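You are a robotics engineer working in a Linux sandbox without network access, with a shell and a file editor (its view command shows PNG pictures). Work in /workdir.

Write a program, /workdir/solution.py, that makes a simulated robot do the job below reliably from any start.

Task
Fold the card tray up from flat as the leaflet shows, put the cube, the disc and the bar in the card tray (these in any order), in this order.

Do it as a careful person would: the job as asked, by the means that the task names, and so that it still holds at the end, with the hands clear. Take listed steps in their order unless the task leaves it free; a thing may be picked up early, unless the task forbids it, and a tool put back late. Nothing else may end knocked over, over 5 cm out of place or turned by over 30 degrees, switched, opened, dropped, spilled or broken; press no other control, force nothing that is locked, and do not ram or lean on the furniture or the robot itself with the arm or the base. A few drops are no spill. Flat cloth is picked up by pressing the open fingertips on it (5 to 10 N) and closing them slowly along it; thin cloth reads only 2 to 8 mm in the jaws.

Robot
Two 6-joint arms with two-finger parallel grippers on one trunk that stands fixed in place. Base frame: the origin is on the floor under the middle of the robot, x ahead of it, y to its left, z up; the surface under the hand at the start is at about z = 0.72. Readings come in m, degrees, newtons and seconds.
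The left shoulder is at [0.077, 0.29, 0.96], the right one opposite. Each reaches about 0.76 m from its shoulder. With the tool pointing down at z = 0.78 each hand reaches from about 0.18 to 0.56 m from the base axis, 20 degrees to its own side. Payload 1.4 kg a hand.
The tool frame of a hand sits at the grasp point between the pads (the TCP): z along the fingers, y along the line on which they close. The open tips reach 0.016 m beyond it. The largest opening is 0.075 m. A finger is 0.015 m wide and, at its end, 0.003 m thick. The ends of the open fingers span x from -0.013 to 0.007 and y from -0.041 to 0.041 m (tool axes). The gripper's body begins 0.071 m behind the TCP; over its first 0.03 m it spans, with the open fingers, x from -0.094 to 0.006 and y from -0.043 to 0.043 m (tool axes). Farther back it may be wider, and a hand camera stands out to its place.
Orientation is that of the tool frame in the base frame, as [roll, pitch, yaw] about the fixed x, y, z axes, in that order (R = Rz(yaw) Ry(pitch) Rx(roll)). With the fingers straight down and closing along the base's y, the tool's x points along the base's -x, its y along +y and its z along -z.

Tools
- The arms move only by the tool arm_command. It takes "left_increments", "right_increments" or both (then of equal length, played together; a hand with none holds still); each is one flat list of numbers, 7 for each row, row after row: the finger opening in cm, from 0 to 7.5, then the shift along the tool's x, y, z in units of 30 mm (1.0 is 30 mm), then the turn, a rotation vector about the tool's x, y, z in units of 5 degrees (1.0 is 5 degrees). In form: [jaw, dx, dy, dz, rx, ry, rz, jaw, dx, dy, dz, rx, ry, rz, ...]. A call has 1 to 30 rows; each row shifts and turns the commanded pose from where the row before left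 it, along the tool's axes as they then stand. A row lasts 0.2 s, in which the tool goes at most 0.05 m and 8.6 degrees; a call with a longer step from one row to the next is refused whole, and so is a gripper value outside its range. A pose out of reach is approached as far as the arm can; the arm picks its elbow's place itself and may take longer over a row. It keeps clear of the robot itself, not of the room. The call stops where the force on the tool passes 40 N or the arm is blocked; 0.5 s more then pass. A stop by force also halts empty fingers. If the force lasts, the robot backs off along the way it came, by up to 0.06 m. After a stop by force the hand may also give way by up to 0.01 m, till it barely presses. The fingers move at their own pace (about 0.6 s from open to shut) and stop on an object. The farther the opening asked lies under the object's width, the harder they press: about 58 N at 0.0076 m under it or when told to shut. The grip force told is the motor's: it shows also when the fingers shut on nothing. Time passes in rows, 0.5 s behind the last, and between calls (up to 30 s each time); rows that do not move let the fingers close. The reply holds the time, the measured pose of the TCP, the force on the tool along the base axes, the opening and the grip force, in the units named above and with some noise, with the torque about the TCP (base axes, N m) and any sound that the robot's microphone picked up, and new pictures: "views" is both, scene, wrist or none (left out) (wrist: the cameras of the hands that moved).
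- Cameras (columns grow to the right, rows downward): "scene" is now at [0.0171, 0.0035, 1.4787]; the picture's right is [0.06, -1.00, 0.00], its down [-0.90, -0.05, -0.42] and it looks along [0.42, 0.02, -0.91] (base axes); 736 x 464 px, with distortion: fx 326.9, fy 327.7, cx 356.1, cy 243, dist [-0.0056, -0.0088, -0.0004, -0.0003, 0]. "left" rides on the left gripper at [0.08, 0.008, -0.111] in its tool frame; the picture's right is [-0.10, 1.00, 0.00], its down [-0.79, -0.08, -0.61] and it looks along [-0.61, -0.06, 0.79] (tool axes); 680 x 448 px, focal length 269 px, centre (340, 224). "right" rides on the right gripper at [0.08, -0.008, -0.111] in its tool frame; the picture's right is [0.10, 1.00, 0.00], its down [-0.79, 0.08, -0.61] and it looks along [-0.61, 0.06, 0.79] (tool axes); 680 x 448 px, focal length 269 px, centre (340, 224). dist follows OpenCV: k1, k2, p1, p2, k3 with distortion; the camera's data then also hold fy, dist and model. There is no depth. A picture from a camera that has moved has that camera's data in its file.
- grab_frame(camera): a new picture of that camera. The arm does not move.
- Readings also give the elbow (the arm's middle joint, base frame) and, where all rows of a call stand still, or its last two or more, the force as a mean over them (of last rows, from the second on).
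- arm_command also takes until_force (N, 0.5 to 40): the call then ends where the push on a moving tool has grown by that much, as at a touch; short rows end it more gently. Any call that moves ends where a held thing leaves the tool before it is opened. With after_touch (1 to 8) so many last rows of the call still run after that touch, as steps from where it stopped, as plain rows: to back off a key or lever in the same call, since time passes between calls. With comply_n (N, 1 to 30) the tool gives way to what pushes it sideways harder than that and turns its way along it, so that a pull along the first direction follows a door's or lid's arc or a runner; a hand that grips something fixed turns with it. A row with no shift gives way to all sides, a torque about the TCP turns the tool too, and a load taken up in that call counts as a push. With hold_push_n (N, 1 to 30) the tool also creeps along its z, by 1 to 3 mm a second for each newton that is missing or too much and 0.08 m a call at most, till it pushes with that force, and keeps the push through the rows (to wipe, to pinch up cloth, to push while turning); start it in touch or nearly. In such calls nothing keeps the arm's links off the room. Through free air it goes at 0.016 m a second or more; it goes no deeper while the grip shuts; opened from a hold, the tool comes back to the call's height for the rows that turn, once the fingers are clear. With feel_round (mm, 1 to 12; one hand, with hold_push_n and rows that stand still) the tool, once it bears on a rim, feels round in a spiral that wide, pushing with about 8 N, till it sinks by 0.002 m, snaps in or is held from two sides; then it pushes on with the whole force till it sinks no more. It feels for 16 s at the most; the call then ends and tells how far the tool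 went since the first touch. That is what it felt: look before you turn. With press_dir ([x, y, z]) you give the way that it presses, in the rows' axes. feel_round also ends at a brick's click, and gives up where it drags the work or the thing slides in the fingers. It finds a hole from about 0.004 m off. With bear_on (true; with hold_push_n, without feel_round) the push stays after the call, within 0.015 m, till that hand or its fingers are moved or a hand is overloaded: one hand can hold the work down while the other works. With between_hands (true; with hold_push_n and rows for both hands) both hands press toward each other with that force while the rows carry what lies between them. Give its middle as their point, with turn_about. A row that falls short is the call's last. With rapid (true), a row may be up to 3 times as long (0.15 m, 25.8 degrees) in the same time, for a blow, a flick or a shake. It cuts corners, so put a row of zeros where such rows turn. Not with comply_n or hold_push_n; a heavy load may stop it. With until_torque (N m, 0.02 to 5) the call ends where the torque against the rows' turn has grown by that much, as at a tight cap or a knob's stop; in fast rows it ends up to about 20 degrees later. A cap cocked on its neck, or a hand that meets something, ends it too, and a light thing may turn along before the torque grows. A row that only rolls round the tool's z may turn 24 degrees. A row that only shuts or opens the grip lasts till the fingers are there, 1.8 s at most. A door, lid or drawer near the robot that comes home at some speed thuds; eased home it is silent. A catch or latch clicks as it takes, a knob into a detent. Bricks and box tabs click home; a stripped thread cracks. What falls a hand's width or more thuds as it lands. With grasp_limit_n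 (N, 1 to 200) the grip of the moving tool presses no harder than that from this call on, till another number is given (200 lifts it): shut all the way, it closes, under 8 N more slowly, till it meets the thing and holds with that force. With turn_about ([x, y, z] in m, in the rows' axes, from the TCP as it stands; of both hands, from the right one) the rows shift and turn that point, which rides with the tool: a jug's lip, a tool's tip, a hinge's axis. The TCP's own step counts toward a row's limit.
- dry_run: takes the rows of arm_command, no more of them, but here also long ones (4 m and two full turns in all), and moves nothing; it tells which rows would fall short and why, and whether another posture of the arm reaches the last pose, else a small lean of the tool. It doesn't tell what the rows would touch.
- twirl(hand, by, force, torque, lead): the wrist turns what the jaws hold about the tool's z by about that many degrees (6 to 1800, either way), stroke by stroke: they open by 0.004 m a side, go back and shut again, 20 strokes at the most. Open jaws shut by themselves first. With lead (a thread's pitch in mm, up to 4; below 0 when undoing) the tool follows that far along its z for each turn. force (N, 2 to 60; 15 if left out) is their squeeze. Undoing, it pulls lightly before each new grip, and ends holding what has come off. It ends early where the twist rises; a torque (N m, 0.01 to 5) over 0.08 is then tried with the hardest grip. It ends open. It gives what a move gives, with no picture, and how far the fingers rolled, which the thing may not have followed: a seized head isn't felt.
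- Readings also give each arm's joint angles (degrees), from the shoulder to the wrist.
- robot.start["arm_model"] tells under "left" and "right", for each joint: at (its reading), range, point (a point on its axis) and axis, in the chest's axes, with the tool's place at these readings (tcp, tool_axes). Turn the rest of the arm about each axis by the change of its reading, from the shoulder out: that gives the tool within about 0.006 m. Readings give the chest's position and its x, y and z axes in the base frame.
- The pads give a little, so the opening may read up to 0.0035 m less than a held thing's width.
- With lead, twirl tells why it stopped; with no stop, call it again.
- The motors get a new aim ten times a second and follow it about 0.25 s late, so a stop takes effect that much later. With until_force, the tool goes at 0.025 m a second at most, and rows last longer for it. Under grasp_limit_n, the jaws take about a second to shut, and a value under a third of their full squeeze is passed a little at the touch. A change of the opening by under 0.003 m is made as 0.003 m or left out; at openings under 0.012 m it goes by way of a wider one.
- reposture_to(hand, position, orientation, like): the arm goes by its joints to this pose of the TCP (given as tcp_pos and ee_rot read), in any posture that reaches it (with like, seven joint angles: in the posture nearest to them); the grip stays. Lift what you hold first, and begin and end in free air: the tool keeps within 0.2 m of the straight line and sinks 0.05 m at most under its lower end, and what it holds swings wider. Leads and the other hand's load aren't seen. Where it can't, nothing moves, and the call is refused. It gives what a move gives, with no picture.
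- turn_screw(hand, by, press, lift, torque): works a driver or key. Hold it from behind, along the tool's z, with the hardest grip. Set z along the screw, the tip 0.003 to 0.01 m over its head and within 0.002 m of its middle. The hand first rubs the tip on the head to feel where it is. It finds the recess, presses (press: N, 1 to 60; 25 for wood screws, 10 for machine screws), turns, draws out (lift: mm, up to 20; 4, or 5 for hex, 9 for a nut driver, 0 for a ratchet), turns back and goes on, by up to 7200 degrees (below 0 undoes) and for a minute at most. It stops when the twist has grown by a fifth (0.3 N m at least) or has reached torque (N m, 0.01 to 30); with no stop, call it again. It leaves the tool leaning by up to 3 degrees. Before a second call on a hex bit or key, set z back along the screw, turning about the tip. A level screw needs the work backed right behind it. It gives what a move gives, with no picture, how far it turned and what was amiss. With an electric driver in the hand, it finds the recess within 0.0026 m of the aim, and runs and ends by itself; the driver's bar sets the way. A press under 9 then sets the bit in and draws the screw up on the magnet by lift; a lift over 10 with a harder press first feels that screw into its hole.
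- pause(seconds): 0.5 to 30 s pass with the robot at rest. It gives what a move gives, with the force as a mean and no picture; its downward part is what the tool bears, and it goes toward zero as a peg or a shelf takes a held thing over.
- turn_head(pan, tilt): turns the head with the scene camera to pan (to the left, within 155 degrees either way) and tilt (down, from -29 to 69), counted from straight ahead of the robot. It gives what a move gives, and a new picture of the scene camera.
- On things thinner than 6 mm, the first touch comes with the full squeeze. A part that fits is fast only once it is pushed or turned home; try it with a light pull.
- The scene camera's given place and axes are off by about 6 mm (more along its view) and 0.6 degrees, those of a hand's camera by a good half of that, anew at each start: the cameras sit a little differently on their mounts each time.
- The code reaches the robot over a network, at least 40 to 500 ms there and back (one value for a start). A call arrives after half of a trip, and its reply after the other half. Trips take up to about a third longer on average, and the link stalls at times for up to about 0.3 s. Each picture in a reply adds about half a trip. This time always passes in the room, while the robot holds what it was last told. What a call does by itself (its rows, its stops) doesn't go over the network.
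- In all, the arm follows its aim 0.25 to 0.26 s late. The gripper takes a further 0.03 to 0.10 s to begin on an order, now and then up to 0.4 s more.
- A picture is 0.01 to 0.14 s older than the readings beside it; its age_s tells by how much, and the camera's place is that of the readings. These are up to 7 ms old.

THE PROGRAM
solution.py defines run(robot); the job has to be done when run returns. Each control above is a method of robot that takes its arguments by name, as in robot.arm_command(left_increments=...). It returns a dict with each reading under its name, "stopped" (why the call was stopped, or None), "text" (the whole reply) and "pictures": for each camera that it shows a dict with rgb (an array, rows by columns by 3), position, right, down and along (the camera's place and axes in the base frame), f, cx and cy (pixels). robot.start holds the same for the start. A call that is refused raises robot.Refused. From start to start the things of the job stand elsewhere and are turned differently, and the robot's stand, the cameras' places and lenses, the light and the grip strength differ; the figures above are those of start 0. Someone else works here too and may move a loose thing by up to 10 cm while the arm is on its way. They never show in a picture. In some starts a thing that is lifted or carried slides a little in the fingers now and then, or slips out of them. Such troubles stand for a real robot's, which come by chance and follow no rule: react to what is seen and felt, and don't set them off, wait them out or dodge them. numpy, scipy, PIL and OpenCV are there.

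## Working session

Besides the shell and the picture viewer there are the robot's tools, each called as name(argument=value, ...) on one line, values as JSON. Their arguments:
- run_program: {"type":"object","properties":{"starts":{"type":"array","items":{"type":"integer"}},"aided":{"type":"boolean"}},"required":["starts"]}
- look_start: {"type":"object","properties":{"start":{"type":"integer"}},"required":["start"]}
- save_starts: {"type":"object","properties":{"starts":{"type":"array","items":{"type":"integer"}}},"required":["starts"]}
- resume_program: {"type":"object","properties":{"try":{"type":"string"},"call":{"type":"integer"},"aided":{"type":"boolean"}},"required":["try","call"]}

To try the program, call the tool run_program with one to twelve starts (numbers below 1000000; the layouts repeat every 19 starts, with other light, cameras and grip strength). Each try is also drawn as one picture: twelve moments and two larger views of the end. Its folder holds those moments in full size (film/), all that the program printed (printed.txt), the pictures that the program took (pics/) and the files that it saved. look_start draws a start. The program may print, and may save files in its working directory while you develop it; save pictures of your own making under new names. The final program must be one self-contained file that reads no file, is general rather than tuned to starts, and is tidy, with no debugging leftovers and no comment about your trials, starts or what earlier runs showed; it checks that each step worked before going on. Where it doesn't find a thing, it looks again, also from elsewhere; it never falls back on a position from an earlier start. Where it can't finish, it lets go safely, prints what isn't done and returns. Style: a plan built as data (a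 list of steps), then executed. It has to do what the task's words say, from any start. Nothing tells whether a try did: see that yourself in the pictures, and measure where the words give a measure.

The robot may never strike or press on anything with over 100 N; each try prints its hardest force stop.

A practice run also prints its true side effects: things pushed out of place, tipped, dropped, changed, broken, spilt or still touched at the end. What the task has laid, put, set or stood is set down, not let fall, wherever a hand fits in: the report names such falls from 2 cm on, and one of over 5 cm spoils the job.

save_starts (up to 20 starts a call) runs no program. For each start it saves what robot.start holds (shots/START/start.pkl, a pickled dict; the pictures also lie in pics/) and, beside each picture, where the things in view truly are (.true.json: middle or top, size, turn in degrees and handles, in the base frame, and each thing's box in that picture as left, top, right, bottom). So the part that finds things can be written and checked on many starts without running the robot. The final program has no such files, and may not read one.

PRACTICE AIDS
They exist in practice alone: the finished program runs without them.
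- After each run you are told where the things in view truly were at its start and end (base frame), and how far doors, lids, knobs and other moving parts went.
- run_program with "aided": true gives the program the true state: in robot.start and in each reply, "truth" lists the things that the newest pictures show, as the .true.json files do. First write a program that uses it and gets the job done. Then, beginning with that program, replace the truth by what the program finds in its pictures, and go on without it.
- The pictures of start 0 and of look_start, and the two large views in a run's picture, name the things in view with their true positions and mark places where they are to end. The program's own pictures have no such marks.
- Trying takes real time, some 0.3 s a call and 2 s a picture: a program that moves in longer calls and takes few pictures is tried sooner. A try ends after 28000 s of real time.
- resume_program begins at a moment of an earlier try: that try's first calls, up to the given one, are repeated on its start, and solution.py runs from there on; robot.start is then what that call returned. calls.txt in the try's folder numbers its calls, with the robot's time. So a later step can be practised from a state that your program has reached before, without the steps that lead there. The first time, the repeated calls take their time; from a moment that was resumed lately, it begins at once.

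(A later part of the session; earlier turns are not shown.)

```bash
cd /workdir/dev; cat f5_move.py f6_folds.py
```

```text
# ---------------------------------------------------------------------------------------------------- moving

FIRM = 200                                          # the grip without a limit
STIFFNESS = 2.2                                     # N for each mm that a hand is aimed below what it bears on


@dataclass
class Stop:
    """A waypoint in a thing's frame."""
    place: tuple                # of the point between the fingertips
    R: np.ndarray               # the tool's axes
    gap: float                  # the opening, in mm
    finger: int = 0             # with 1 or -1, place is that of the fingertip on this side
    pace: float = 22            # mm for each row on the way here; a degree counts as 3 mm
    rest: int = 0               # rows that stand still here
    grip: float = 0             # the fingers shut with this force; gap is then only what is expected
    squeeze: float = 0          # or they close in steps until they press with this force, and then stay as they are
    press: float = 0            # the hand bears down with this force
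    wait: float = 0             # seconds to stay here

    def tcp(self):
        return self.place - self.R @ (TIP * 1000 + (0, self.finger * (self.gap / 2 + 1), 0))

    def moved(self, shift, R):
        return replace(self, place=R @ self.place + shift, R=R @ self.R)


def placed(stops, frame):
    """The TCP's places and axes in the world at these stops; for an array of frames, a row of them for each."""
    return frame.world([stop.tcp() for stop in stops]), frame.R[..., None, :, :] @ np.array([stop.R for stop in stops])


class Hands:
    """Moves the arms, one at a time, and takes pictures."""

    def __init__(self, robot):
        self.robot, self.heard = robot, []
        self.arms = [Arm(robot.start, hand) for hand in HANDS]
        self.cameras = {'scene': Head(), **dict(zip(HANDS, self.arms))}

    def other(self, arm):
        return self.arms[arm is self.arms[0]]

    def call(self, control, **arguments):
        try:
            reply = getattr(self.robot, control)(**arguments)
        except self.robot.Refused as refusal:
            raise Trouble(str(refusal))
        if 'left_tcp_pos' in reply:
            for arm in self.arms:
                arm.read(reply)
        self.heard += ['click'] * reply['text'].count('click')
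        return reply

    def view(self, camera):
        """A new picture, without what the arms hide."""
        view = self.cameras[camera].view(self.call('grab_frame', camera=camera)['pictures'][camera])
        for arm in self.arms:
            view.hide(arm.balls(arm.q, arm.width), RADII + 0.003)
        return view

    def play(self, arm, rows, limit=FIRM, **options):
        """Plays rows of six joint aims and an opening."""
        for chunk in np.split(rows, range(30, len(rows), 30)):
            p, R = arm.chain.forward(np.vstack([arm.aim, chunk[:, :6]]))[:2]
            back = R[:-1].swapaxes(1, 2)
            steps = np.column_stack([chunk[:, 6] / 10, apply(back, np.diff(p, axis=0)) / 0.03, rotvec(back @ R[1:]) / 5])
            options[f'{arm.hand}_increments'] = steps.round(6).ravel().tolist()
            reply = self.call('arm_command', grasp_limit_n=limit, **options)
            arm.aim, arm.jaw = chunk[-1, :6], chunk[-1, 6]
            if reply['stopped'] or 'out of reach' in reply['text']:
                for halted in self.arms if reply['stopped'] else [arm]:
                    halted.aim = halted.q
                raise Trouble(f'the {arm.hand} arm was held up: {reply["stopped"] or "out of reach"}')

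    def line(self, arm, start, p, R, stop):
        """The rows from an earlier row straight to a pose of the TCP."""
        (p0, R0), jaw = arm.true(np.array(start[:6]))[:2], start[6] or stop.gap
        turning = rotvec(R @ R0.T)
        count = int(1 + max(1000 * norm(p - p0), 3 * norm(turning)) / stop.pace)
        share = np.minimum(np.arange(1, count + stop.rest + 1) / count, 1)[:, None]
        q, spare = arm.solve(p0 + share * (p - p0), Rotation.from_rotvec(share * turning, degrees=True).as_matrix() @ R0)
        if spare.min() < -3:
            raise Trouble(f'the {arm.hand} hand cannot reach')
        return np.hstack([q, (jaw + share * (stop.gap - jaw) * (not stop.squeeze)) * (not stop.grip)])

    def follow(self, arm, frame, stops):
        """Goes from stop to stop in straight lines, in as few calls as their grips, presses and waits allow."""
        rows, sink = [], 0.0
        for before, stop, following, p, R in zip(stops[:1] + stops, stops, stops[1:] + [None], *placed(stops, frame)):
            rows.append(self.line(arm, rows[-1][-1] if rows else [*arm.aim, arm.jaw], p - UP * sink * (stop.press > 0), R, stop))
            if following is None or stop.press or stop.wait or (stop.grip or FIRM) != (following.grip or FIRM):
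                self.play(arm, np.concatenate(rows), stop.grip or FIRM)
                rows = []
            for _ in range(5 if stop.press else 0):
                if abs(stop.press - arm.push) > 3:
                    sink += np.clip((stop.press - arm.push) / STIFFNESS, -5, 5) / 1000
                    self.play(arm, self.line(arm, [*arm.aim, arm.jaw], p - UP * sink, R, replace(stop, rest=0)), stop.grip or FIRM)
            while stop.squeeze > before.squeeze and arm.jaw > stop.gap + (2 if arm.grip > stop.squeeze else -4):
                self.play(arm, np.array([[*arm.aim, arm.jaw - 3.2]]))
            if stop.wait:
                self.call('pause', seconds=stop.wait)

    def travel(self, arm, goal, jaw, boxes):
        """Goes by the joints to an aim, by way of another where something is in the way."""
        other = self.other(arm)
        room = partial(arm.room, jaw=max(jaw, arm.width), boxes=boxes, others=other.balls(other.q, other.width))
        share = np.linspace(0, 1, 16)[:, None]
        wanted = np.minimum(20, np.concatenate([room(arm.aim) - 2 + 40 * share, room(goal) - 2 + 40 * share[::-1]])[:, 0])
        detours = np.random.default_rng(0).normal(size=(400, 6)) * np.linspace(0, 1, 400)[:, None] * (30, 30, 30, 30, 15, 40)
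        for via in (arm.aim + goal) / 2 + detours:
            way = np.concatenate([arm.aim + share * (via - arm.aim), via + share * (goal - via)])
            if arm.spare(via) > min(3, arm.spare(arm.aim)) and np.all(room(way) >= wanted):
                break
        else:
            raise Trouble(f'the {arm.hand} arm finds no free way')
        p, R = arm.chain.forward(way)[:2]
        lengths = np.maximum(norm(np.diff(p, axis=0)) / 0.035, norm(rotvec(R[:-1].swapaxes(1, 2) @ R[1:])) / 7.5)
        marks = np.cumsum(np.r_[0, lengths + 1e-9])
        steps = np.r_[np.linspace(0, marks[-1], int(marks[-1]) + 2)[1:], marks[-1], marks[-1]]
        self.play(arm, np.column_stack([*[np.interp(steps, marks, joint) for joint in way.T], np.full(len(steps), jaw)]))
        if norm(arm.true(arm.q)[0] - arm.true(goal)[0]) > 0.025:
            arm.aim = arm.q
            raise Trouble(f'the {arm.hand} arm did not get there')

    def withdraw(self, arm):
        """Sets down what a hand may hold, opens it a little and draws it back out of the work."""
        here, R = arm.tip(arm.q)
        if arm.jaw == 0 and arm.width > 1.5:
            with suppress(Trouble):
                down = self.line(arm, [*arm.aim, 0], here * (1, 1, 0) + UP * TABLE - R @ TIP, R, Stop(here, R, 0, pace=4, grip=FIRM))
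                self.play(arm, down, until_force=8)
            here, R = arm.tip(arm.q)
        loose = Stop(WORLD.local(here), R, np.clip(arm.width + 14, 30, OPEN), rest=4)
        self.follow(arm, WORLD, [loose])
        for way in (-R[:, 2], UP, unit(UP - R[:, 2] + unit(arm.chain.foot - here))) if loose.place[2] < 120 else ():
            with suppress(Trouble):
                return self.follow(arm, WORLD, [replace(loose, place=loose.place + way * (130 - loose.place[2]), pace=12, rest=0)])


# ---------------------------------------------------------------------------------------------------- the folds
# Each fold is a list of stops in the tray's frame; those at an end are written for the end at +x.
# A crease springs back to about 0.6 of the angle that it is held at, so each is taken well past square.

def on_wall(side, x, radius, angle):
    return np.array([x, side * (SIDE + radius * cos(angle)), CARD / 2 + radius * sin(angle)])


def along_wall(side, angle, axes):
    """The tool's axes with the fingers parallel to a long wall at this angle."""
    return rx(side * (angle - 90)) @ axes


def pinch_stops(side, x, y, axes):
    """Makes stops for the inner fingertip at a place on the base, with the hand rolled inward."""
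    inner = -side * int(np.sign(axes[1, 1]))
    return lambda z, roll, gap, **more: Stop((x, side * y, z), rx(side * roll) @ axes, gap, inner, **more)


def pry(side, angle, x, axes):
    """Pins the base with one fingertip, pinches the wall's edge with the other and rolls the hand."""
    at, near = (pinch_stops(side, x, SIDE - y, axes) for y in (11, 8))
    wide, sure = WALL * cos(angle + 2) + 16, np.interp(angle, (3, 11), (15, 27))
    rolls = [*np.linspace(-3, sure, 2 + int(sure / 10)), sure + 4, sure + 8]
    return [at(85, -3, wide), at(9, -3, wide, pace=14, rest=1), at(-3, -3, wide, pace=3, press=25),
            *[near(-3, roll, wide - 10, pace=7, press=25, squeeze=10, wait=12 * (roll >= sure)) for roll in rolls],
            near(1, rolls[-1], 72, rest=3), at(15, rolls[-1], 72), at(85, 0, 72)]


def erect(side, angle, x, axes):
    """Slides a finger under the pried wall, grips its faces and turns it over."""
    first, outer = np.clip(angle + 35, 59, 85), side * int(np.sign(axes[1, 1]))
    under = np.maximum(on_wall(side, x, 25, angle) + (0, side * 21 * sin(first), 1.5 - 21 * cos(first)), (-np.inf, -np.inf, 3))
    beside, R = under + (0, side * 10, 0), along_wall(side, first, axes)

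    def at(radius, angle, gap=CARD, **more):
        return Stop(on_wall(side, x, radius, angle), along_wall(side, angle, axes), gap, **more)

    return [Stop(beside - 95 * R[:, 2], R, 40, outer), Stop(beside, R, 40, outer, pace=12), Stop(under, R, 20, outer, pace=4, rest=1),
            at(25, first, grip=FIRM, pace=4, rest=3),
            *[at(26, a, grip=FIRM, pace=15, wait=15 * (a == 122)) for a in (90, 106, 122, 98, 74)],
            at(26, 74, 40, rest=3), at(90, 74, 40)]


def crease(side, angle, x, axes):
    """Pins the base with one fingertip and closes the other on the standing wall until it lies far over."""
    y, roll, top = max(SIDE + WALL * cos(angle) - 67, 10), 24, 148
    at, last = pinch_stops(side, x, y, axes), (SIDE - y) * sin(top) / sin(top - roll)
    closing = [(8, 62), (16, 54), (roll, 46), (roll, (46 + last) / 2), (roll, last)]
    return [at(85, 0, 74), at(9, 0, 74, pace=14, rest=1), at(-3, 0, 74, pace=3, press=22),
            *[at(-3, r, gap, pace=9, rest=1, press=24, wait=30 * (gap == last)) for r, gap in closing],
            at(-3, roll, 50, pace=5, press=18), at(0, 0, 74, pace=12), at(85, 0, 74)]


def take_wall(side, angle, x, axes):
    """The stops above a standing wall, around it and gripping it."""
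    around = Stop(on_wall(side, x, 26, angle), along_wall(side, angle, axes), 36, pace=12, rest=1)
    return replace(around, place=on_wall(side, x, 95, angle), pace=22, rest=0), around, replace(around, gap=CARD, grip=FIRM, rest=4)


def pitch(side, angle, x, axes):
    """Stands the tray on its end panel, which bends that panel's crease, and sets it down again."""
    (above, around, gripping), hinge = take_wall(side, angle, x, axes), np.array([END_CREASES['outer'], 0, 0])
    tipped = [replace(gripping.moved(hinge - ry(b) @ hinge + UP * b / 40, ry(b)), rest=b in (0, 68)) for b in (17, 34, 51, 68, 51, 34, 17, 0)]
    return [above, around, gripping, *tipped, replace(around, rest=3), above]


def swing_ear(side, wall, angle, heading, tilt):
    """Grips an ear lightly and swings it in about its crease."""
    radius = 44 if heading else 38

    def at(angle, gap=CARD, z=28, lean=88, **more):
        upright = rx(side * (lean - 90))
        place = upright @ (radius * cos(angle), -side * radius * sin(angle), z) + (EAR, side * SIDE, CARD / 2)
        return Stop(place, upright @ tool(heading - side * max(angle, 8), tilt), gap, **more)

    return [at(angle, 36, 100, wall), at(angle, 36, lean=wall, pace=12, rest=1), at(max(angle, 8), grip=12, pace=5, rest=4),
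            *[at(a, grip=12, pace=19, wait=30 * (a == 152)) for a in (*range(32, 153, 24), 132, 112, 90) if a > angle],
            at(90, 30, rest=3), at(90, 30, 100)]


def roll_over(angles, heading, tilt):
    """Raises the end panel with the leading finger, rolls it over the ears and pinches its tabs into their slots."""
    lead, outer = int(sin(heading)), angles[0]

    def at(x, z, roll, gap, **more):
        return Stop((x, -5 * lead, z), ry(roll) @ tool(heading, tilt), gap, lead, **more)

    def astride(z, gap, **more):
        return Stop((95, -5 * lead, z), tool(heading, tilt), gap, **more)

    if sum(angles[1:]) < 45:
        behind = 116 + 112 * cos(outer)
        stops = [at(behind, 130, 20, 12), at(behind, 111 * sin(outer) - 30, 20, 12, pace=15)]
        stops += [at(102 + 109 * cos(a), 111 * sin(a) - np.interp(a, (30, 90), (30, 20)), 20, 12, pace=9) for a in np.linspace(outer, 90, 5)]
        stops += [at(92, 91, 20, 40, pace=6), at(83, 89, 20, 40, pace=5), at(75, 84, 20, 40, pace=5), at(69, 77, 20, 40, pace=5),
                  at(66, 68, 20, 46, pace=5)]
    else:
        over = 68 + 53 * cos(outer)
        stops = [at(over, 130, 20, 48), at(over, 53 * sin(outer) + 16, 20, 48, pace=8)]
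    stops += [at(65, 59, 20, 48, pace=5), at(64, 50, 15, 47, pace=7), at(66, 41, 10, 44, pace=7), at(68, 24, 4, 38, pace=5),
              at(68, 9, 0, 34, pace=5, rest=1), astride(13, 9, grip=35, pace=2.2, rest=3, wait=10)]
    stops += [astride(16, 14, rest=4), astride(16, 10, grip=3, rest=6), astride(5, 9, grip=3, pace=1.2, rest=1)] * 2
    return stops + [astride(10, 35, rest=4), astride(85, 35), *lock(heading, tilt)[1:]]


def lock(heading, tilt, x=93):
    """Presses on the rolled end until its tabs click home."""
    at = partial(Stop, R=tool(heading, tilt), gap=0, grip=FIRM)
    y = -3 * sin(heading)
    return [at((x, y, 100)), at((x, y, 72), rest=4), at((x, y, 44), pace=4, rest=2), at((x, y, 100))]


def hold(x, heading, tilt):
    """Holds the tray down with open fingers."""
    at = partial(Stop, R=tool(heading, tilt), gap=40)
    return [at((x, 0, 130)), at((x, 0, 12), pace=15, rest=1), at((x, 0, -3), pace=3, press=22)]


@dataclass
class Work:
    """A piece of work on the tray, with the ways to do it in the order of preference."""
    folds: list                 # lists of stops for the working hand
    outcomes: list              # the angles that it may leave; first the wanted ones
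    holds: tuple = ((),)        # lists of stops for the other hand, if that has to hold the tray
    locks: int = 0              # the end whose tabs should click


def at_end(end, ways):
    return [[stop.moved(0, rz(90 - 90 * end)) for stop in stops] for stops in ways]


def stances(tilts, xs=(0, 30, -30, 60, -60)):
    return [(x, tool(heading, tilt)) for tilt, x, heading in product(tilts, xs, (180, 0))]


def between(tray, crease, wanted):
    return [{crease: angle} for angle in np.linspace(wanted, tray.angles[crease], 2 + int(abs(wanted - tray.angles[crease]) / 25))]


def wall_work(tray, side):
    angle = tray.angles['wall', side]
    fold, result = (pry, angle + 13) if angle < 21 else (erect, 72) if angle < 57 else (crease, 87)
    return Work([fold(side, angle, *stance) for stance in stances((5, 13, 21, 29))], between(tray, ('wall', side), result))


def ear_work(tray, end, side):
    ear = ('ear', end, side)
    folds = [swing_ear(side * end, tray.angles['wall', side], min(tray.angles[ear], 60), heading, tilt)
             for tilt, heading in product((10, 18, 26), (180, 0))]
    holds = [hold(-132, heading, tilt) for tilt, heading in product((24, 34), (40, -40, 10, -10, 70, -70))]
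    return Work(at_end(end, folds), between(tray, ear, 90), at_end(end, holds))


def pitch_work(tray, end):
    folds = [pitch(side * end, tray.angles['wall', side], x, tool(heading, lean * cos(heading)))
             for lean, x, side, heading in product((20, 32, 44), (60, 40), SIGNS, (180, 0))]
    return Work(at_end(end, folds), between(tray, ('outer', end), 31))


def end_work(tray, end):
    creases = [(name, end) for name in END_CREASES]
    folds = [roll_over([tray.angles[c] for c in creases], heading, tilt) for tilt, heading in product((12, 20, 28), (90, -90))]
    holds = [hold(-55, heading, tilt) for tilt, heading in product((29, 22), (20, -20, 0, 40, -40))]
    outcomes = [dict(zip(creases, angles)) for angles in ((90, 90, 90), (52, 56, 37), (50, 3, 3), (31, 0, 0))]
    return Work(at_end(end, folds), outcomes, at_end(end, holds), end)


# Each stage gives the works of its kind that can come next; it is done when there are none.

def wall_stage(tray, locked, least):
    sides = [side for side in SIGNS if tray.angles['wall', side] < least]
    return [wall_work(tray, side) for side in [side for side in sides if 4 < tray.angles['wall', side] < 57] or sides]


def ear_stage(tray, locked):
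    return [ear_work(tray, end, side) for end, side in product(SIGNS, SIGNS) if tray.angles['ear', end, side] < 74]


def end_stage(tray, locked):
    ends = [end for end in SIGNS if end not in locked]
    return [end_work(tray, end) for end in ends if tray.angles['outer', end] > 20] or [pitch_work(tray, end) for end in ends]


STAGES = {'stand the long walls up': partial(wall_stage, least=57), 'crease the long walls square': partial(wall_stage, least=82),
          'swing the ears in': ear_stage, 'roll the ends over and lock their tabs': end_stage}


def ahead(stage, tray, locked):
    """The works that are left from a stage on, if each turns out as wanted."""
    stages = list(STAGES.values())
    for stage in stages[stages.index(stage):]:
        while works := stage(tray, locked):
            yield works[0]
            tray, locked = tray.changed(0, works[0].outcomes[0]), locked | {works[0].locks}


# ---------------------------------------------------------------------------------------------------- the grips
# A grip is three stops in a thing's frame: above it, around or just over it, and holding it.

def pressing(place, R, gap):
    """A hold by friction, to slide a thing along."""
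    touching = Stop(place, R, gap, pace=4, grip=FIRM * (gap == 0))
    return (replace(touching, place=place + UP * 70, pace=22), replace(touching, place=place + UP * 8, pace=12, rest=1),
            replace(touching, place=place - UP * 3, press=11))


def tray_grips(tray):
    walls = [(side, tray.angles['wall', side]) for side in SIGNS if tray.angles['wall', side] > 50]
    return ([take_wall(*wall, *stance) for stance in stances((10, 22, 34), (0, 35, -35)) for wall in walls]
            or [pressing(np.array([x, 0, CARD]), tool(heading, tilt), 70)
                for tilt, x, heading in product((5, 20), (0, 40, -40), range(0, 360, 45))])


def part_grips(part):
    grips, askew = [], [0] if isinstance(part, Disc) else [0, 15, -15]
    for tilt, off, heading in product((0, 12, 24, 34, 44, 51), askew, range(0, 360, max(part.period, 30))):
        R = tool(heading + off, tilt)
        around = Stop(R @ (5, 0, 7) * (1, 1, 0) + UP * (part.size[2] / 3 - 0.5), R, part.size[1] + 22, pace=10, rest=1)
        grips.append((replace(around, place=around.place + UP * 65, pace=22, rest=0), around,
                      replace(around, gap=part.size[1], grip=FIRM, rest=5)))
    return grips


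def part_drags(part):
    return [pressing(UP * part.size[2], tool(heading, tilt) @ rz(spin), 0)
            for (tilt, spin), heading in product(((40, 0), (55, 0), (66, 50), (66, -50)), range(0, 360, 15))]


def carry(grip, start, goal, lift):
    """The stops, in the world's frame, that take a thing from one pose to another."""
    above, around, holding = grip
    poses = np.linspace(start, goal, 2 + int(max(norm(goal[:2] - start[:2]) / 0.04, abs(goal[2] - start[2]) / 20)))

    def at(stop, pose, z=0, **more):
        return replace(stop.moved((*pose[:2] * 1000, z), rz(pose[2])), **more)

    return [*[at(stop, start) for stop in grip], *[at(holding, pose, lift, pace=13 if lift else 7, rest=0) for pose in poses],
            at(holding, goal, lift / 5, pace=13, rest=0), at(holding, goal, pace=4, rest=1), at(around, goal, rest=3), at(above, goal)]
```

```bash
cd /workdir/dev; cat f7_plan.py f8_job.py
```

```text
# ---------------------------------------------------------------------------------------------------- planning

FOOTPRINT = np.concatenate([cuboid(98, 62, 0), cuboid(145, 40, 0)])      # what of the tray has to lie on the table
TRAY_PLACES = grid(np.arange(0.31, 0.52, 0.02), np.arange(-0.24, 0.07, 0.02), np.arange(-180, 180, 10))
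# Where a hand's camera may look from: the hand's heading off the arm's, its tilt and roll, and the distance.
GAZES = grid(np.arange(-100, 101, 20), np.arange(-10, 51, 10), (-20, 0, 20), (0.22, 0.28))
SIGHT = unit(np.array([-0.4, 0, 0.92]))             # a line of sight past the fingertips, in tool axes


def boxes_of(things):
    return [box for thing in things for box in thing.boxes()]


def clear(points, boxes, least):
    """For rows of points, whether each row keeps so many mm from all boxes."""
    return np.all([box.distance(points).min(-1) > least / 1000 for box in boxes], 0)


def able(arm, stops, poses, boxes, least):
    """The joint aims for stops on a thing at each of its poses, and whether they all have reach and room to spare."""
    q, spare = arm.solve(*placed(stops, Frame(poses)))
    ok = spare.min(1) > least
    ok[ok] = arm.room(q[ok], np.array([stop.gap for stop in stops]), boxes).min(1) > least
    return q, ok


def choose(arms, work, poses, boxes, least):
    """For each pose of the tray, the first way to do the work there: the numbers of fold, arm and hold, or -1."""
    choice, holds = np.full((len(poses), 3), -1), {}
    for (i, fold), (k, arm) in product(enumerate(work.folds), enumerate(arms)):
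        left = np.flatnonzero(choice[:, 0] < 0)
        q, ok = able(arm, fold, poses[left], boxes, least)
        for j, held in enumerate(work.holds if ok.any() else []):
            both = ok & (choice[left, 0] < 0)
            if held:
                if (k, j) not in holds:
                    holds[k, j] = able(arms[1 - k], held, poses, boxes, least)
                both &= holds[k, j][1][left]
                others = arms[1 - k].balls(holds[k, j][0][left[both], -1:], held[-1].gap)
                both[both] = arm.room(q[both], np.array([stop.gap for stop in fold]), [], others).min(1) > 0
            choice[left[both]] = i, k, j
    return choice


def find_carry(arms, thing, grips, goals, costs, boxes, lifts):
    """The cheapest way to take the thing to one of the goals: the arm, grip, goal and lift, or None."""
    start, offers = thing.frame.pose, []
    goals = np.column_stack([goals[:, :2], start[2] + wrap(goals[:, 2] - start[2])])
    costs = costs + norm(goals[:, :2] - start[:2]) * 2 + np.abs(goals[:, 2] - start[2]) / 150
    for (rank, grip), arm in product(enumerate(grips), arms):
        if able(arm, grip, start[None], boxes, 3)[1][0]:
            fits = np.flatnonzero(able(arm, grip, goals, boxes, 3)[1])
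            offers += [(costs[k] + rank / len(grips), arm, grip, goals[k]) for k in fits[np.argsort(costs[fits])[:40]]]
    cloud = thing.cloud()
    for _, arm, grip, goal in sorted(offers, key=lambda offer: offer[0])[:400]:
        for lift in [0] if grip[2].press else lifts:
            swept = Frame(np.linspace(start, goal, 16)).world(cloud + UP * max(lift - thing.droop, 0))
            if clear(swept[2:], boxes + [PLATE], 6).all() and able(arm, carry(grip, start, goal, lift), WORLD.pose[None], boxes, 2)[1][0]:
                return arm, grip, goal, lift


def find_move(arms, thing, grips, goals, costs, stations, boxes, lifts, drags=()):
    """A carry to one of the goals, or else to a station from which another grip leads on."""
    direct = find_carry(arms, thing, grips, goals, costs, boxes, lifts)
    if direct:
        return direct
    onward = np.full(len(stations), np.inf)
    for (rank, grip), arm in product(enumerate(grips), arms):
        if able(arm, grip, goals, boxes, 3)[1].any():
            left = np.flatnonzero(np.isinf(onward))
            onward[left[able(arm, grip, stations[left], boxes, 10)[1]]] = 2 * rank / len(grips)
    useful = np.isfinite(onward) & (norm((stations - thing.frame.pose) * (1, 1, 0.002)) > 0.04)
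    return (find_carry(arms, thing, grips, stations[useful], onward[useful], boxes, (25, *lifts))
            or find_carry(arms, thing, drags, stations[useful], onward[useful], boxes, lifts))


def viewpoints(arm, points, boxes):
    """Joint aims from which the hand's camera looks at these points, the camera's places and the shares in view."""
    turned, tilt, roll, distance = GAZES.T
    target = points.mean(0)
    R = tool(atan2(*(target - arm.chain.foot)[1::-1]) + turned, tilt, roll)
    eyes = target - R @ SIGHT * distance[:, None]
    q, spare = arm.solve(eyes - R @ arm.lens[0], R)
    right, down, along = np.moveaxis((points - eyes[:, None]) @ (R @ arm.lens[1]), -1, 0)
    seen = ((np.abs(right) < 1.2 * along) & (down > -0.8 * along) & (down < 0.15 * along)).mean(1)
    ok = (spare > 8) & (arm.room(q, OPEN, boxes) > 30)
    return q[ok], eyes[ok], seen[ok]


# ---------------------------------------------------------------------------------------------------- the job

HEAD_POSES = ((-12, 58), (-22, 64), (0, 52))        # pan and tilt
SLOTS = {Bar: (0,), Cube: (52, -52), Disc: (52, -52)}       # where along the tray each part may go


class Job:
    """What is known of the things on the table, and the actions that change them."""

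    def __init__(self, robot):
        self.hands = Hands(robot)
        self.arms = self.hands.arms[::-1]
        self.table = self.tray = self.leaflet = None
        self.parts, self.placed, self.clicks = {}, set(), {end: [] for end in (0, *SIGNS)}
        self.calibrated, self.head_poses = False, cycle(HEAD_POSES)

    def around(self, *apart):
        """The boxes that hold the things on the table, apart from those named."""
        return boxes_of(thing for thing in (self.leaflet, self.tray, *self.parts.values()) if thing and thing not in apart)

    def locked(self):
        return {end for end in SIGNS if len(self.clicks[end]) > 1}

    def away(self):
        return [arm for arm in self.arms if norm(arm.aim - PARKED[arm.hand]) > 0.1]

    def park(self, busy=None):
        for arm in sorted(set(self.away()) - {busy}, key=lambda arm: -arm.tip(arm.q)[0][2]):
            self.hands.travel(arm, PARKED[arm.hand], OPEN, self.around())

    def let_go(self):
        for arm in self.away():
            with suppress(Trouble):
                self.hands.withdraw(arm)

    # ------------------------------------------------------------------------------------------------ looking

    def survey(self):
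        """Finds the table, the flat blank, the leaflet and the parts."""
        for arm in self.away():
            self.hands.travel(arm, np.r_[arm.aim[0], PARKED[arm.hand][1:]], OPEN, [])
        self.park()
        self.hands.call('turn_head', **dict(zip(('pan', 'tilt'), next(self.head_poses))))
        scene = self.hands.view('scene')
        self.table = table_top(scene)
        middle = self.table.points().mean(0)[:2]
        self.leaflet = locate(scene, scene.paper(), Leaflet((*middle, -135)), 0.35, np.arange(-60, 61, 5))[0]
        blank, quality = fit_tray([scene], [Tray((*middle, -135))], {}, 0.35, np.arange(-88, 90, 4))
        if quality < 0.45:
            raise Trouble('the blank is not to be seen')
        self.tray = blank
        self.find_parts(scene)

    def find_parts(self, view, kinds=PARTS):
        """Notes where the view shows these parts on the table."""
        free = cv2.erode(view.outline(self.table)[0], np.ones((3, 3))) * view.without(boxes_of([self.leaflet, self.tray]))
        for kind in set(kinds) - self.placed:
            part, score = locate(view, view.part(kind) * free, kind((*self.table.points().mean(0)[:2], 0)), 0.45,
                                 np.arange(0, kind.period, 15))
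            if score > 0.42:
                self.parts[kind] = part

    def calibrate(self):
        """Shows the blank to each hand's camera from many sides, and fits the errors of the arms and cameras to it."""
        shots, tips = [(self.hands.cameras['scene'], self.hands.view('scene'), self.tray)], []
        for arm in self.arms:
            aims, _, seen = viewpoints(arm, self.tray.points(), self.around())
            aims, picks, points = aims[seen > 0.6 * seen.max(initial=0)], [PARKED[arm.hand]], []
            for _ in range(min(8, len(aims))):
                picks.append(aims[norm((aims[:, None] - picks) * (2, 1, 1, 1, 1, 0.5)).min(1).argmax()])
            for aim in sorted(picks[1:], key=lambda aim: aim[5]):
                self.hands.travel(arm, aim, OPEN, self.around())
                view = self.hands.view(arm.hand)
                shots.append((arm, view, locate(view, view.card(), self.tray, 0.05, np.arange(-12, 13, 4))[0]))
                points.append([fingertip(view.light, guess) for guess in arm.fingertips(view, arm.errors)])
            points = [pair for pair in points if all(point is not None for point in pair)]
            tips += [(arm, view, np.median(points, 0))] if points else []
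            self.park()
        before = self.tray
        self.look()
        if norm(self.tray.points() - before.points()).max() > 0.005:
            raise Trouble('the blank was moved meanwhile')
        for reach in (14, 5):
            edges = [(carrier, view, trace(view, blank, reach)) for carrier, view, blank in shots]
            self.tray, misses = calibrate([edge for edge in edges if len(edge[2][0]) > 20], tips, self.tray)
            for carrier, view, _ in shots:
                view.pos, view.R = carrier.camera(view, carrier.errors)
            shots = [(carrier, view, self.tray) for carrier, view, _ in shots]
        if len(misses) < 9 or np.median(misses) > 1:
            raise Trouble('the pictures of the blank do not agree')
        self.calibrated, self.table = True, table_top(shots[0][1])
        self.leaflet = climb([(shots[0][1], shots[0][1].paper())], self.leaflet)
        self.find_parts(shots[0][1])

    def gaze(self, arm, points, frame=None):
        """A list with a hand camera's view of the points, if the arm can get one; with a frame, from over its x axis."""
        aims, eyes, seen = viewpoints(arm, points, self.around())
        if not len(aims):
            return []
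        aside = np.abs(frame.local(eyes)[:, 1]) / 200 if frame else norm(eyes - points.mean(0))
        self.hands.travel(arm, aims[np.argmax(seen - aside - norm(aims - arm.aim) / 1000)], OPEN, self.around())
        return [self.hands.view(arm.hand)]

    def look(self, arms=(), outcomes=({},)):
        """Measures the tray's place and creases anew, in views of these hands' cameras and of the scene camera."""
        angles, guesses = self.tray.angles, [self.tray.changed(0, outcome) for outcome in outcomes]
        spreads = {c: 2 for c in angles if abs(angles[c]) > 5} | {c: 5 for c in angles if c[0] == 'ear' and angles['wall', c[2]] > 57}
        spreads |= dict.fromkeys(outcomes[0], 20)
        corners = np.concatenate([np.arange(len(Tray.FLAT)), *[CARRIED[crease] for crease in outcomes[0]] * 3])
        views = []
        for arms, span, turn in ((arms, 0.05, 15), ((), 0.25, 88), (self.arms, 0.25, 88)):
            for arm in arms:
                views += self.gaze(arm, self.tray.points()[corners], self.tray.frame)
                self.park()
            self.park()
            scene = self.hands.view('scene')
            tray, quality = fit_tray(views + [scene], guesses, spreads, span, np.arange(-turn, turn + 1, 5))
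            if quality > 0.5:
                self.tray = tray
                return self.find_parts(scene)
        raise Trouble('the tray is not to be seen')

    def seek(self, kind):
        """Searches the table for a part, with the scene camera turned anew and then with the hands' cameras."""
        self.hands.call('turn_head', **dict(zip(('pan', 'tilt'), next(self.head_poses))))
        self.find_parts(self.hands.view('scene'))
        middle = self.table.points().mean(0)
        for arm, corner in product(self.arms[::-1], (middle, *self.table.points()[::len(self.table.points()) // 5 or 1])):
            if kind in self.parts:
                break
            for view in self.gaze(arm, (corner + middle) / 2 + cuboid(0.1, 0.1, 0)):
                self.find_parts(view, [kind])
            self.park()

    def spot(self, view, part):
        """The part as a hand's camera shows it near its expected place, or None."""
        seen, score = locate(view, view.part(part), part, 0.04, np.arange(-part.period / 2, part.period / 2, 7.5))
        return (seen.changed(UP * (part.frame.yaw - seen.frame.yaw)) if isinstance(part, Disc) else seen) if score > 0.42 else None

    def inside(self, part):
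        return bool(part) and np.all(np.abs(self.tray.frame.local(part.frame.origin)[:2]) < (76, 48))

    def approach(self, arm, stop, thing):
        """Brings a hand to its first stop over a thing."""
        self.hands.travel(arm, arm.solve(*placed([stop], thing.frame))[0][0], 0 if stop.grip else stop.gap, self.around())

    def check_tray(self, arm):
        """Makes sure, from the hand that is about to touch it, that the tray is still in its place."""
        view = self.hands.view(arm.hand)
        moved = climb([(view, view.card())], self.tray, sizes=(16, 8, 4))
        if norm(moved.frame.origin - self.tray.frame.origin) > 0.014 or abs(moved.frame.yaw - self.tray.frame.yaw) > 8:
            raise Trouble('the tray is not where it was')

    # ------------------------------------------------------------------------------------------------ working

    @contextmanager
    def watching(self, arms, outcomes=({},)):
        """Looks at the tray after an action, also if that was broken off."""
        try:
            yield
        except Trouble:
            self.let_go()
            self.park()
            self.look(arms, outcomes)
            raise
        self.look(arms, outcomes)

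    def fold(self, stage):
        """Does one of the stage's works, or else moves the tray to where that can be done."""
        boxes, here = self.around(self.tray), self.tray.frame.pose[None]
        offers = [(*choose(self.arms, work, here, boxes, 3)[0], work) for work in stage(self.tray, self.locked())]
        offers = [offer for offer in offers if offer[0] >= 0]
        if not offers:
            return self.move_tray(ahead(stage, self.tray, self.locked()))
        fold, k, held, work = min(offers, key=lambda offer: offer[0])
        arm, holder, stops, holding = self.arms[k], self.arms[1 - k], work.folds[fold], work.holds[held]
        self.hands.heard = self.clicks[work.locks]
        with self.watching([arm], work.outcomes):
            for n, (mover, way) in enumerate([(holder, holding), (arm, stops)][not holding:]):
                self.approach(mover, way[0], self.tray)
                if n == 0:
                    self.check_tray(mover)
                self.hands.follow(mover, self.tray.frame, way[1:])
            if holding:
                self.hands.follow(holder, self.tray.frame, holding[:1])
                self.hands.travel(holder, PARKED[holder.hand], OPEN, self.around())

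    def move_tray(self, works):
        """Moves the tray to where as many as may be of the coming works can be done."""
        boxes, frames = self.around(self.tray), Frame(TRAY_PLACES)
        free = (self.table.inside(frames.world(FOOTPRINT)).min(1) > 0) & clear(frames.world(self.tray.cloud()), boxes, 15)
        stations, stages = TRAY_PLACES[free], []
        goals, costs = stations, np.zeros(len(stations))
        for work in works:
            choice = choose(self.arms, work, goals, boxes, 10)[:, 0]
            if not np.any(choice >= 0):
                break
            goals, costs = goals[choice >= 0], (costs + choice / len(work.folds))[choice >= 0]
            stages.append((goals, costs))
        grips = tray_grips(self.tray)
        for goals, costs in stages[::-1]:
            move = find_move(self.arms, self.tray, grips, goals, costs, stations, boxes, (40, 75))
            if move:
                break
        else:
            raise Trouble('there is no room to go on')
        arm, grip, goal, lift = move
        with self.watching([arm]):
            self.approach(arm, grip[0], self.tray)
            self.check_tray(arm)
            self.hands.follow(arm, WORLD, carry(grip, self.tray.frame.pose, goal, lift)[1:])
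            self.tray = Tray(goal, self.tray.angles)

    def plan_part(self, part):
        """A move of the part into the tray, or to where it is better reached."""
        boxes, cloud = self.around(part, self.tray) + self.tray.boxes()[1:], part.cloud()
        yaws = [yaw for yaw in range(0, 360, 15) if np.abs(cloud @ rz(yaw)[0]).max() < 24]
        spots = grid(SLOTS[type(part)], (0, -12, 12), yaws)
        goals = self.tray.frame.world(spots) * (1, 1, 0) + (spots + self.tray.frame.yaw) * UP
        fits, costs = clear(Frame(goals).world(cloud), boxes, 9), np.abs(spots[:, 1]) / 60
        stations = part.frame.pose + grid(*[np.arange(-0.24, 0.25, 0.03)] * 2, np.arange(-90, 91, 30))
        points = Frame(stations).world(cloud)
        free = (self.table.inside(points).min(1) > 20) & clear(points, self.around(part), 40)
        move = find_move(self.arms, part, part_grips(part), goals[fits], costs[fits], stations[free], boxes, (68,), part_drags(part))
        if not move:
            raise Trouble(f'the {part.name} cannot be reached')
        return move

    def put(self, kind):
        """Takes a part into the tray, or a stage nearer to it."""
        if kind not in self.parts:
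            self.seek(kind)
        for _ in range(3):
            if kind not in self.parts:
                raise Trouble(f'the {kind.name} is not to be seen')
            part = self.parts[kind]
            arm, grip, goal, lift = self.plan_part(part)
            self.park(arm)
            self.approach(arm, grip[0], part)
            seen = self.spot(self.hands.view(arm.hand), part)
            self.parts.pop(kind)
            self.parts |= {kind: seen} if seen else {}
            if seen and norm(seen.points() - part.points()).max() < 0.012:
                break
        else:
            raise Trouble(f'the {kind.name} does not stay in its place')
        stops = carry(grip, seen.frame.pose, goal, lift)
        with self.watching([]):
            self.hands.follow(arm, WORLD, stops[:3])
            if lift and abs(arm.width - grip[2].gap) > 7:
                raise Trouble(f'the {kind.name} is not in the grip')
            self.hands.follow(arm, WORLD, stops[3:])
            seen = self.spot(self.hands.view(arm.hand), kind(goal))
            if self.inside(seen):
                self.parts[kind] = seen
                self.placed.add(kind)


# ---------------------------------------------------------------------------------------------------- the plan

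@dataclass
class Step:
    aim: str
    done: callable              # tells of the job whether the aim is reached
    act: callable               # brings the job a move nearer to it
    moves: int                  # how many of these it may take


def folding(aim, moves):
    return Step(aim, lambda job: not STAGES[aim](job.tray, job.locked()), partial(Job.fold, stage=STAGES[aim]), moves)


def putting(kind):
    return Step(f'put the {kind.name} in the tray', lambda job: kind in job.placed, partial(Job.put, kind=kind), 8)


PLAN = [Step('find the blank', lambda job: job.tray, Job.survey, 4),
        Step('learn where the hands truly are', lambda job: job.calibrated, Job.calibrate, 3),
        folding('stand the long walls up', 18),
        folding('crease the long walls square', 8),
        folding('swing the ears in', 14),
        folding('roll the ends over and lock their tabs', 16),
        *[putting(kind) for kind in PARTS]]


def carry_out(job, plan):
    """Takes the steps in order; gives those that are left undone."""
    for number, step in enumerate(plan):
        for _ in range(step.moves):
            if step.done(job):
                break
            try:
                step.act(job)
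            except Trouble as trouble:
                print(f'{step.aim}: {trouble}')
                job.let_go()
                with suppress(Trouble):
                    job.park()
        if not step.done(job):
            return plan[number:]
    return []


def run(robot):
    undone = carry_out(Job(robot), PLAN)
    print('Not done: ' + '; '.join(step.aim for step in undone) if undone else 'The tray is folded and holds the three parts.')
```

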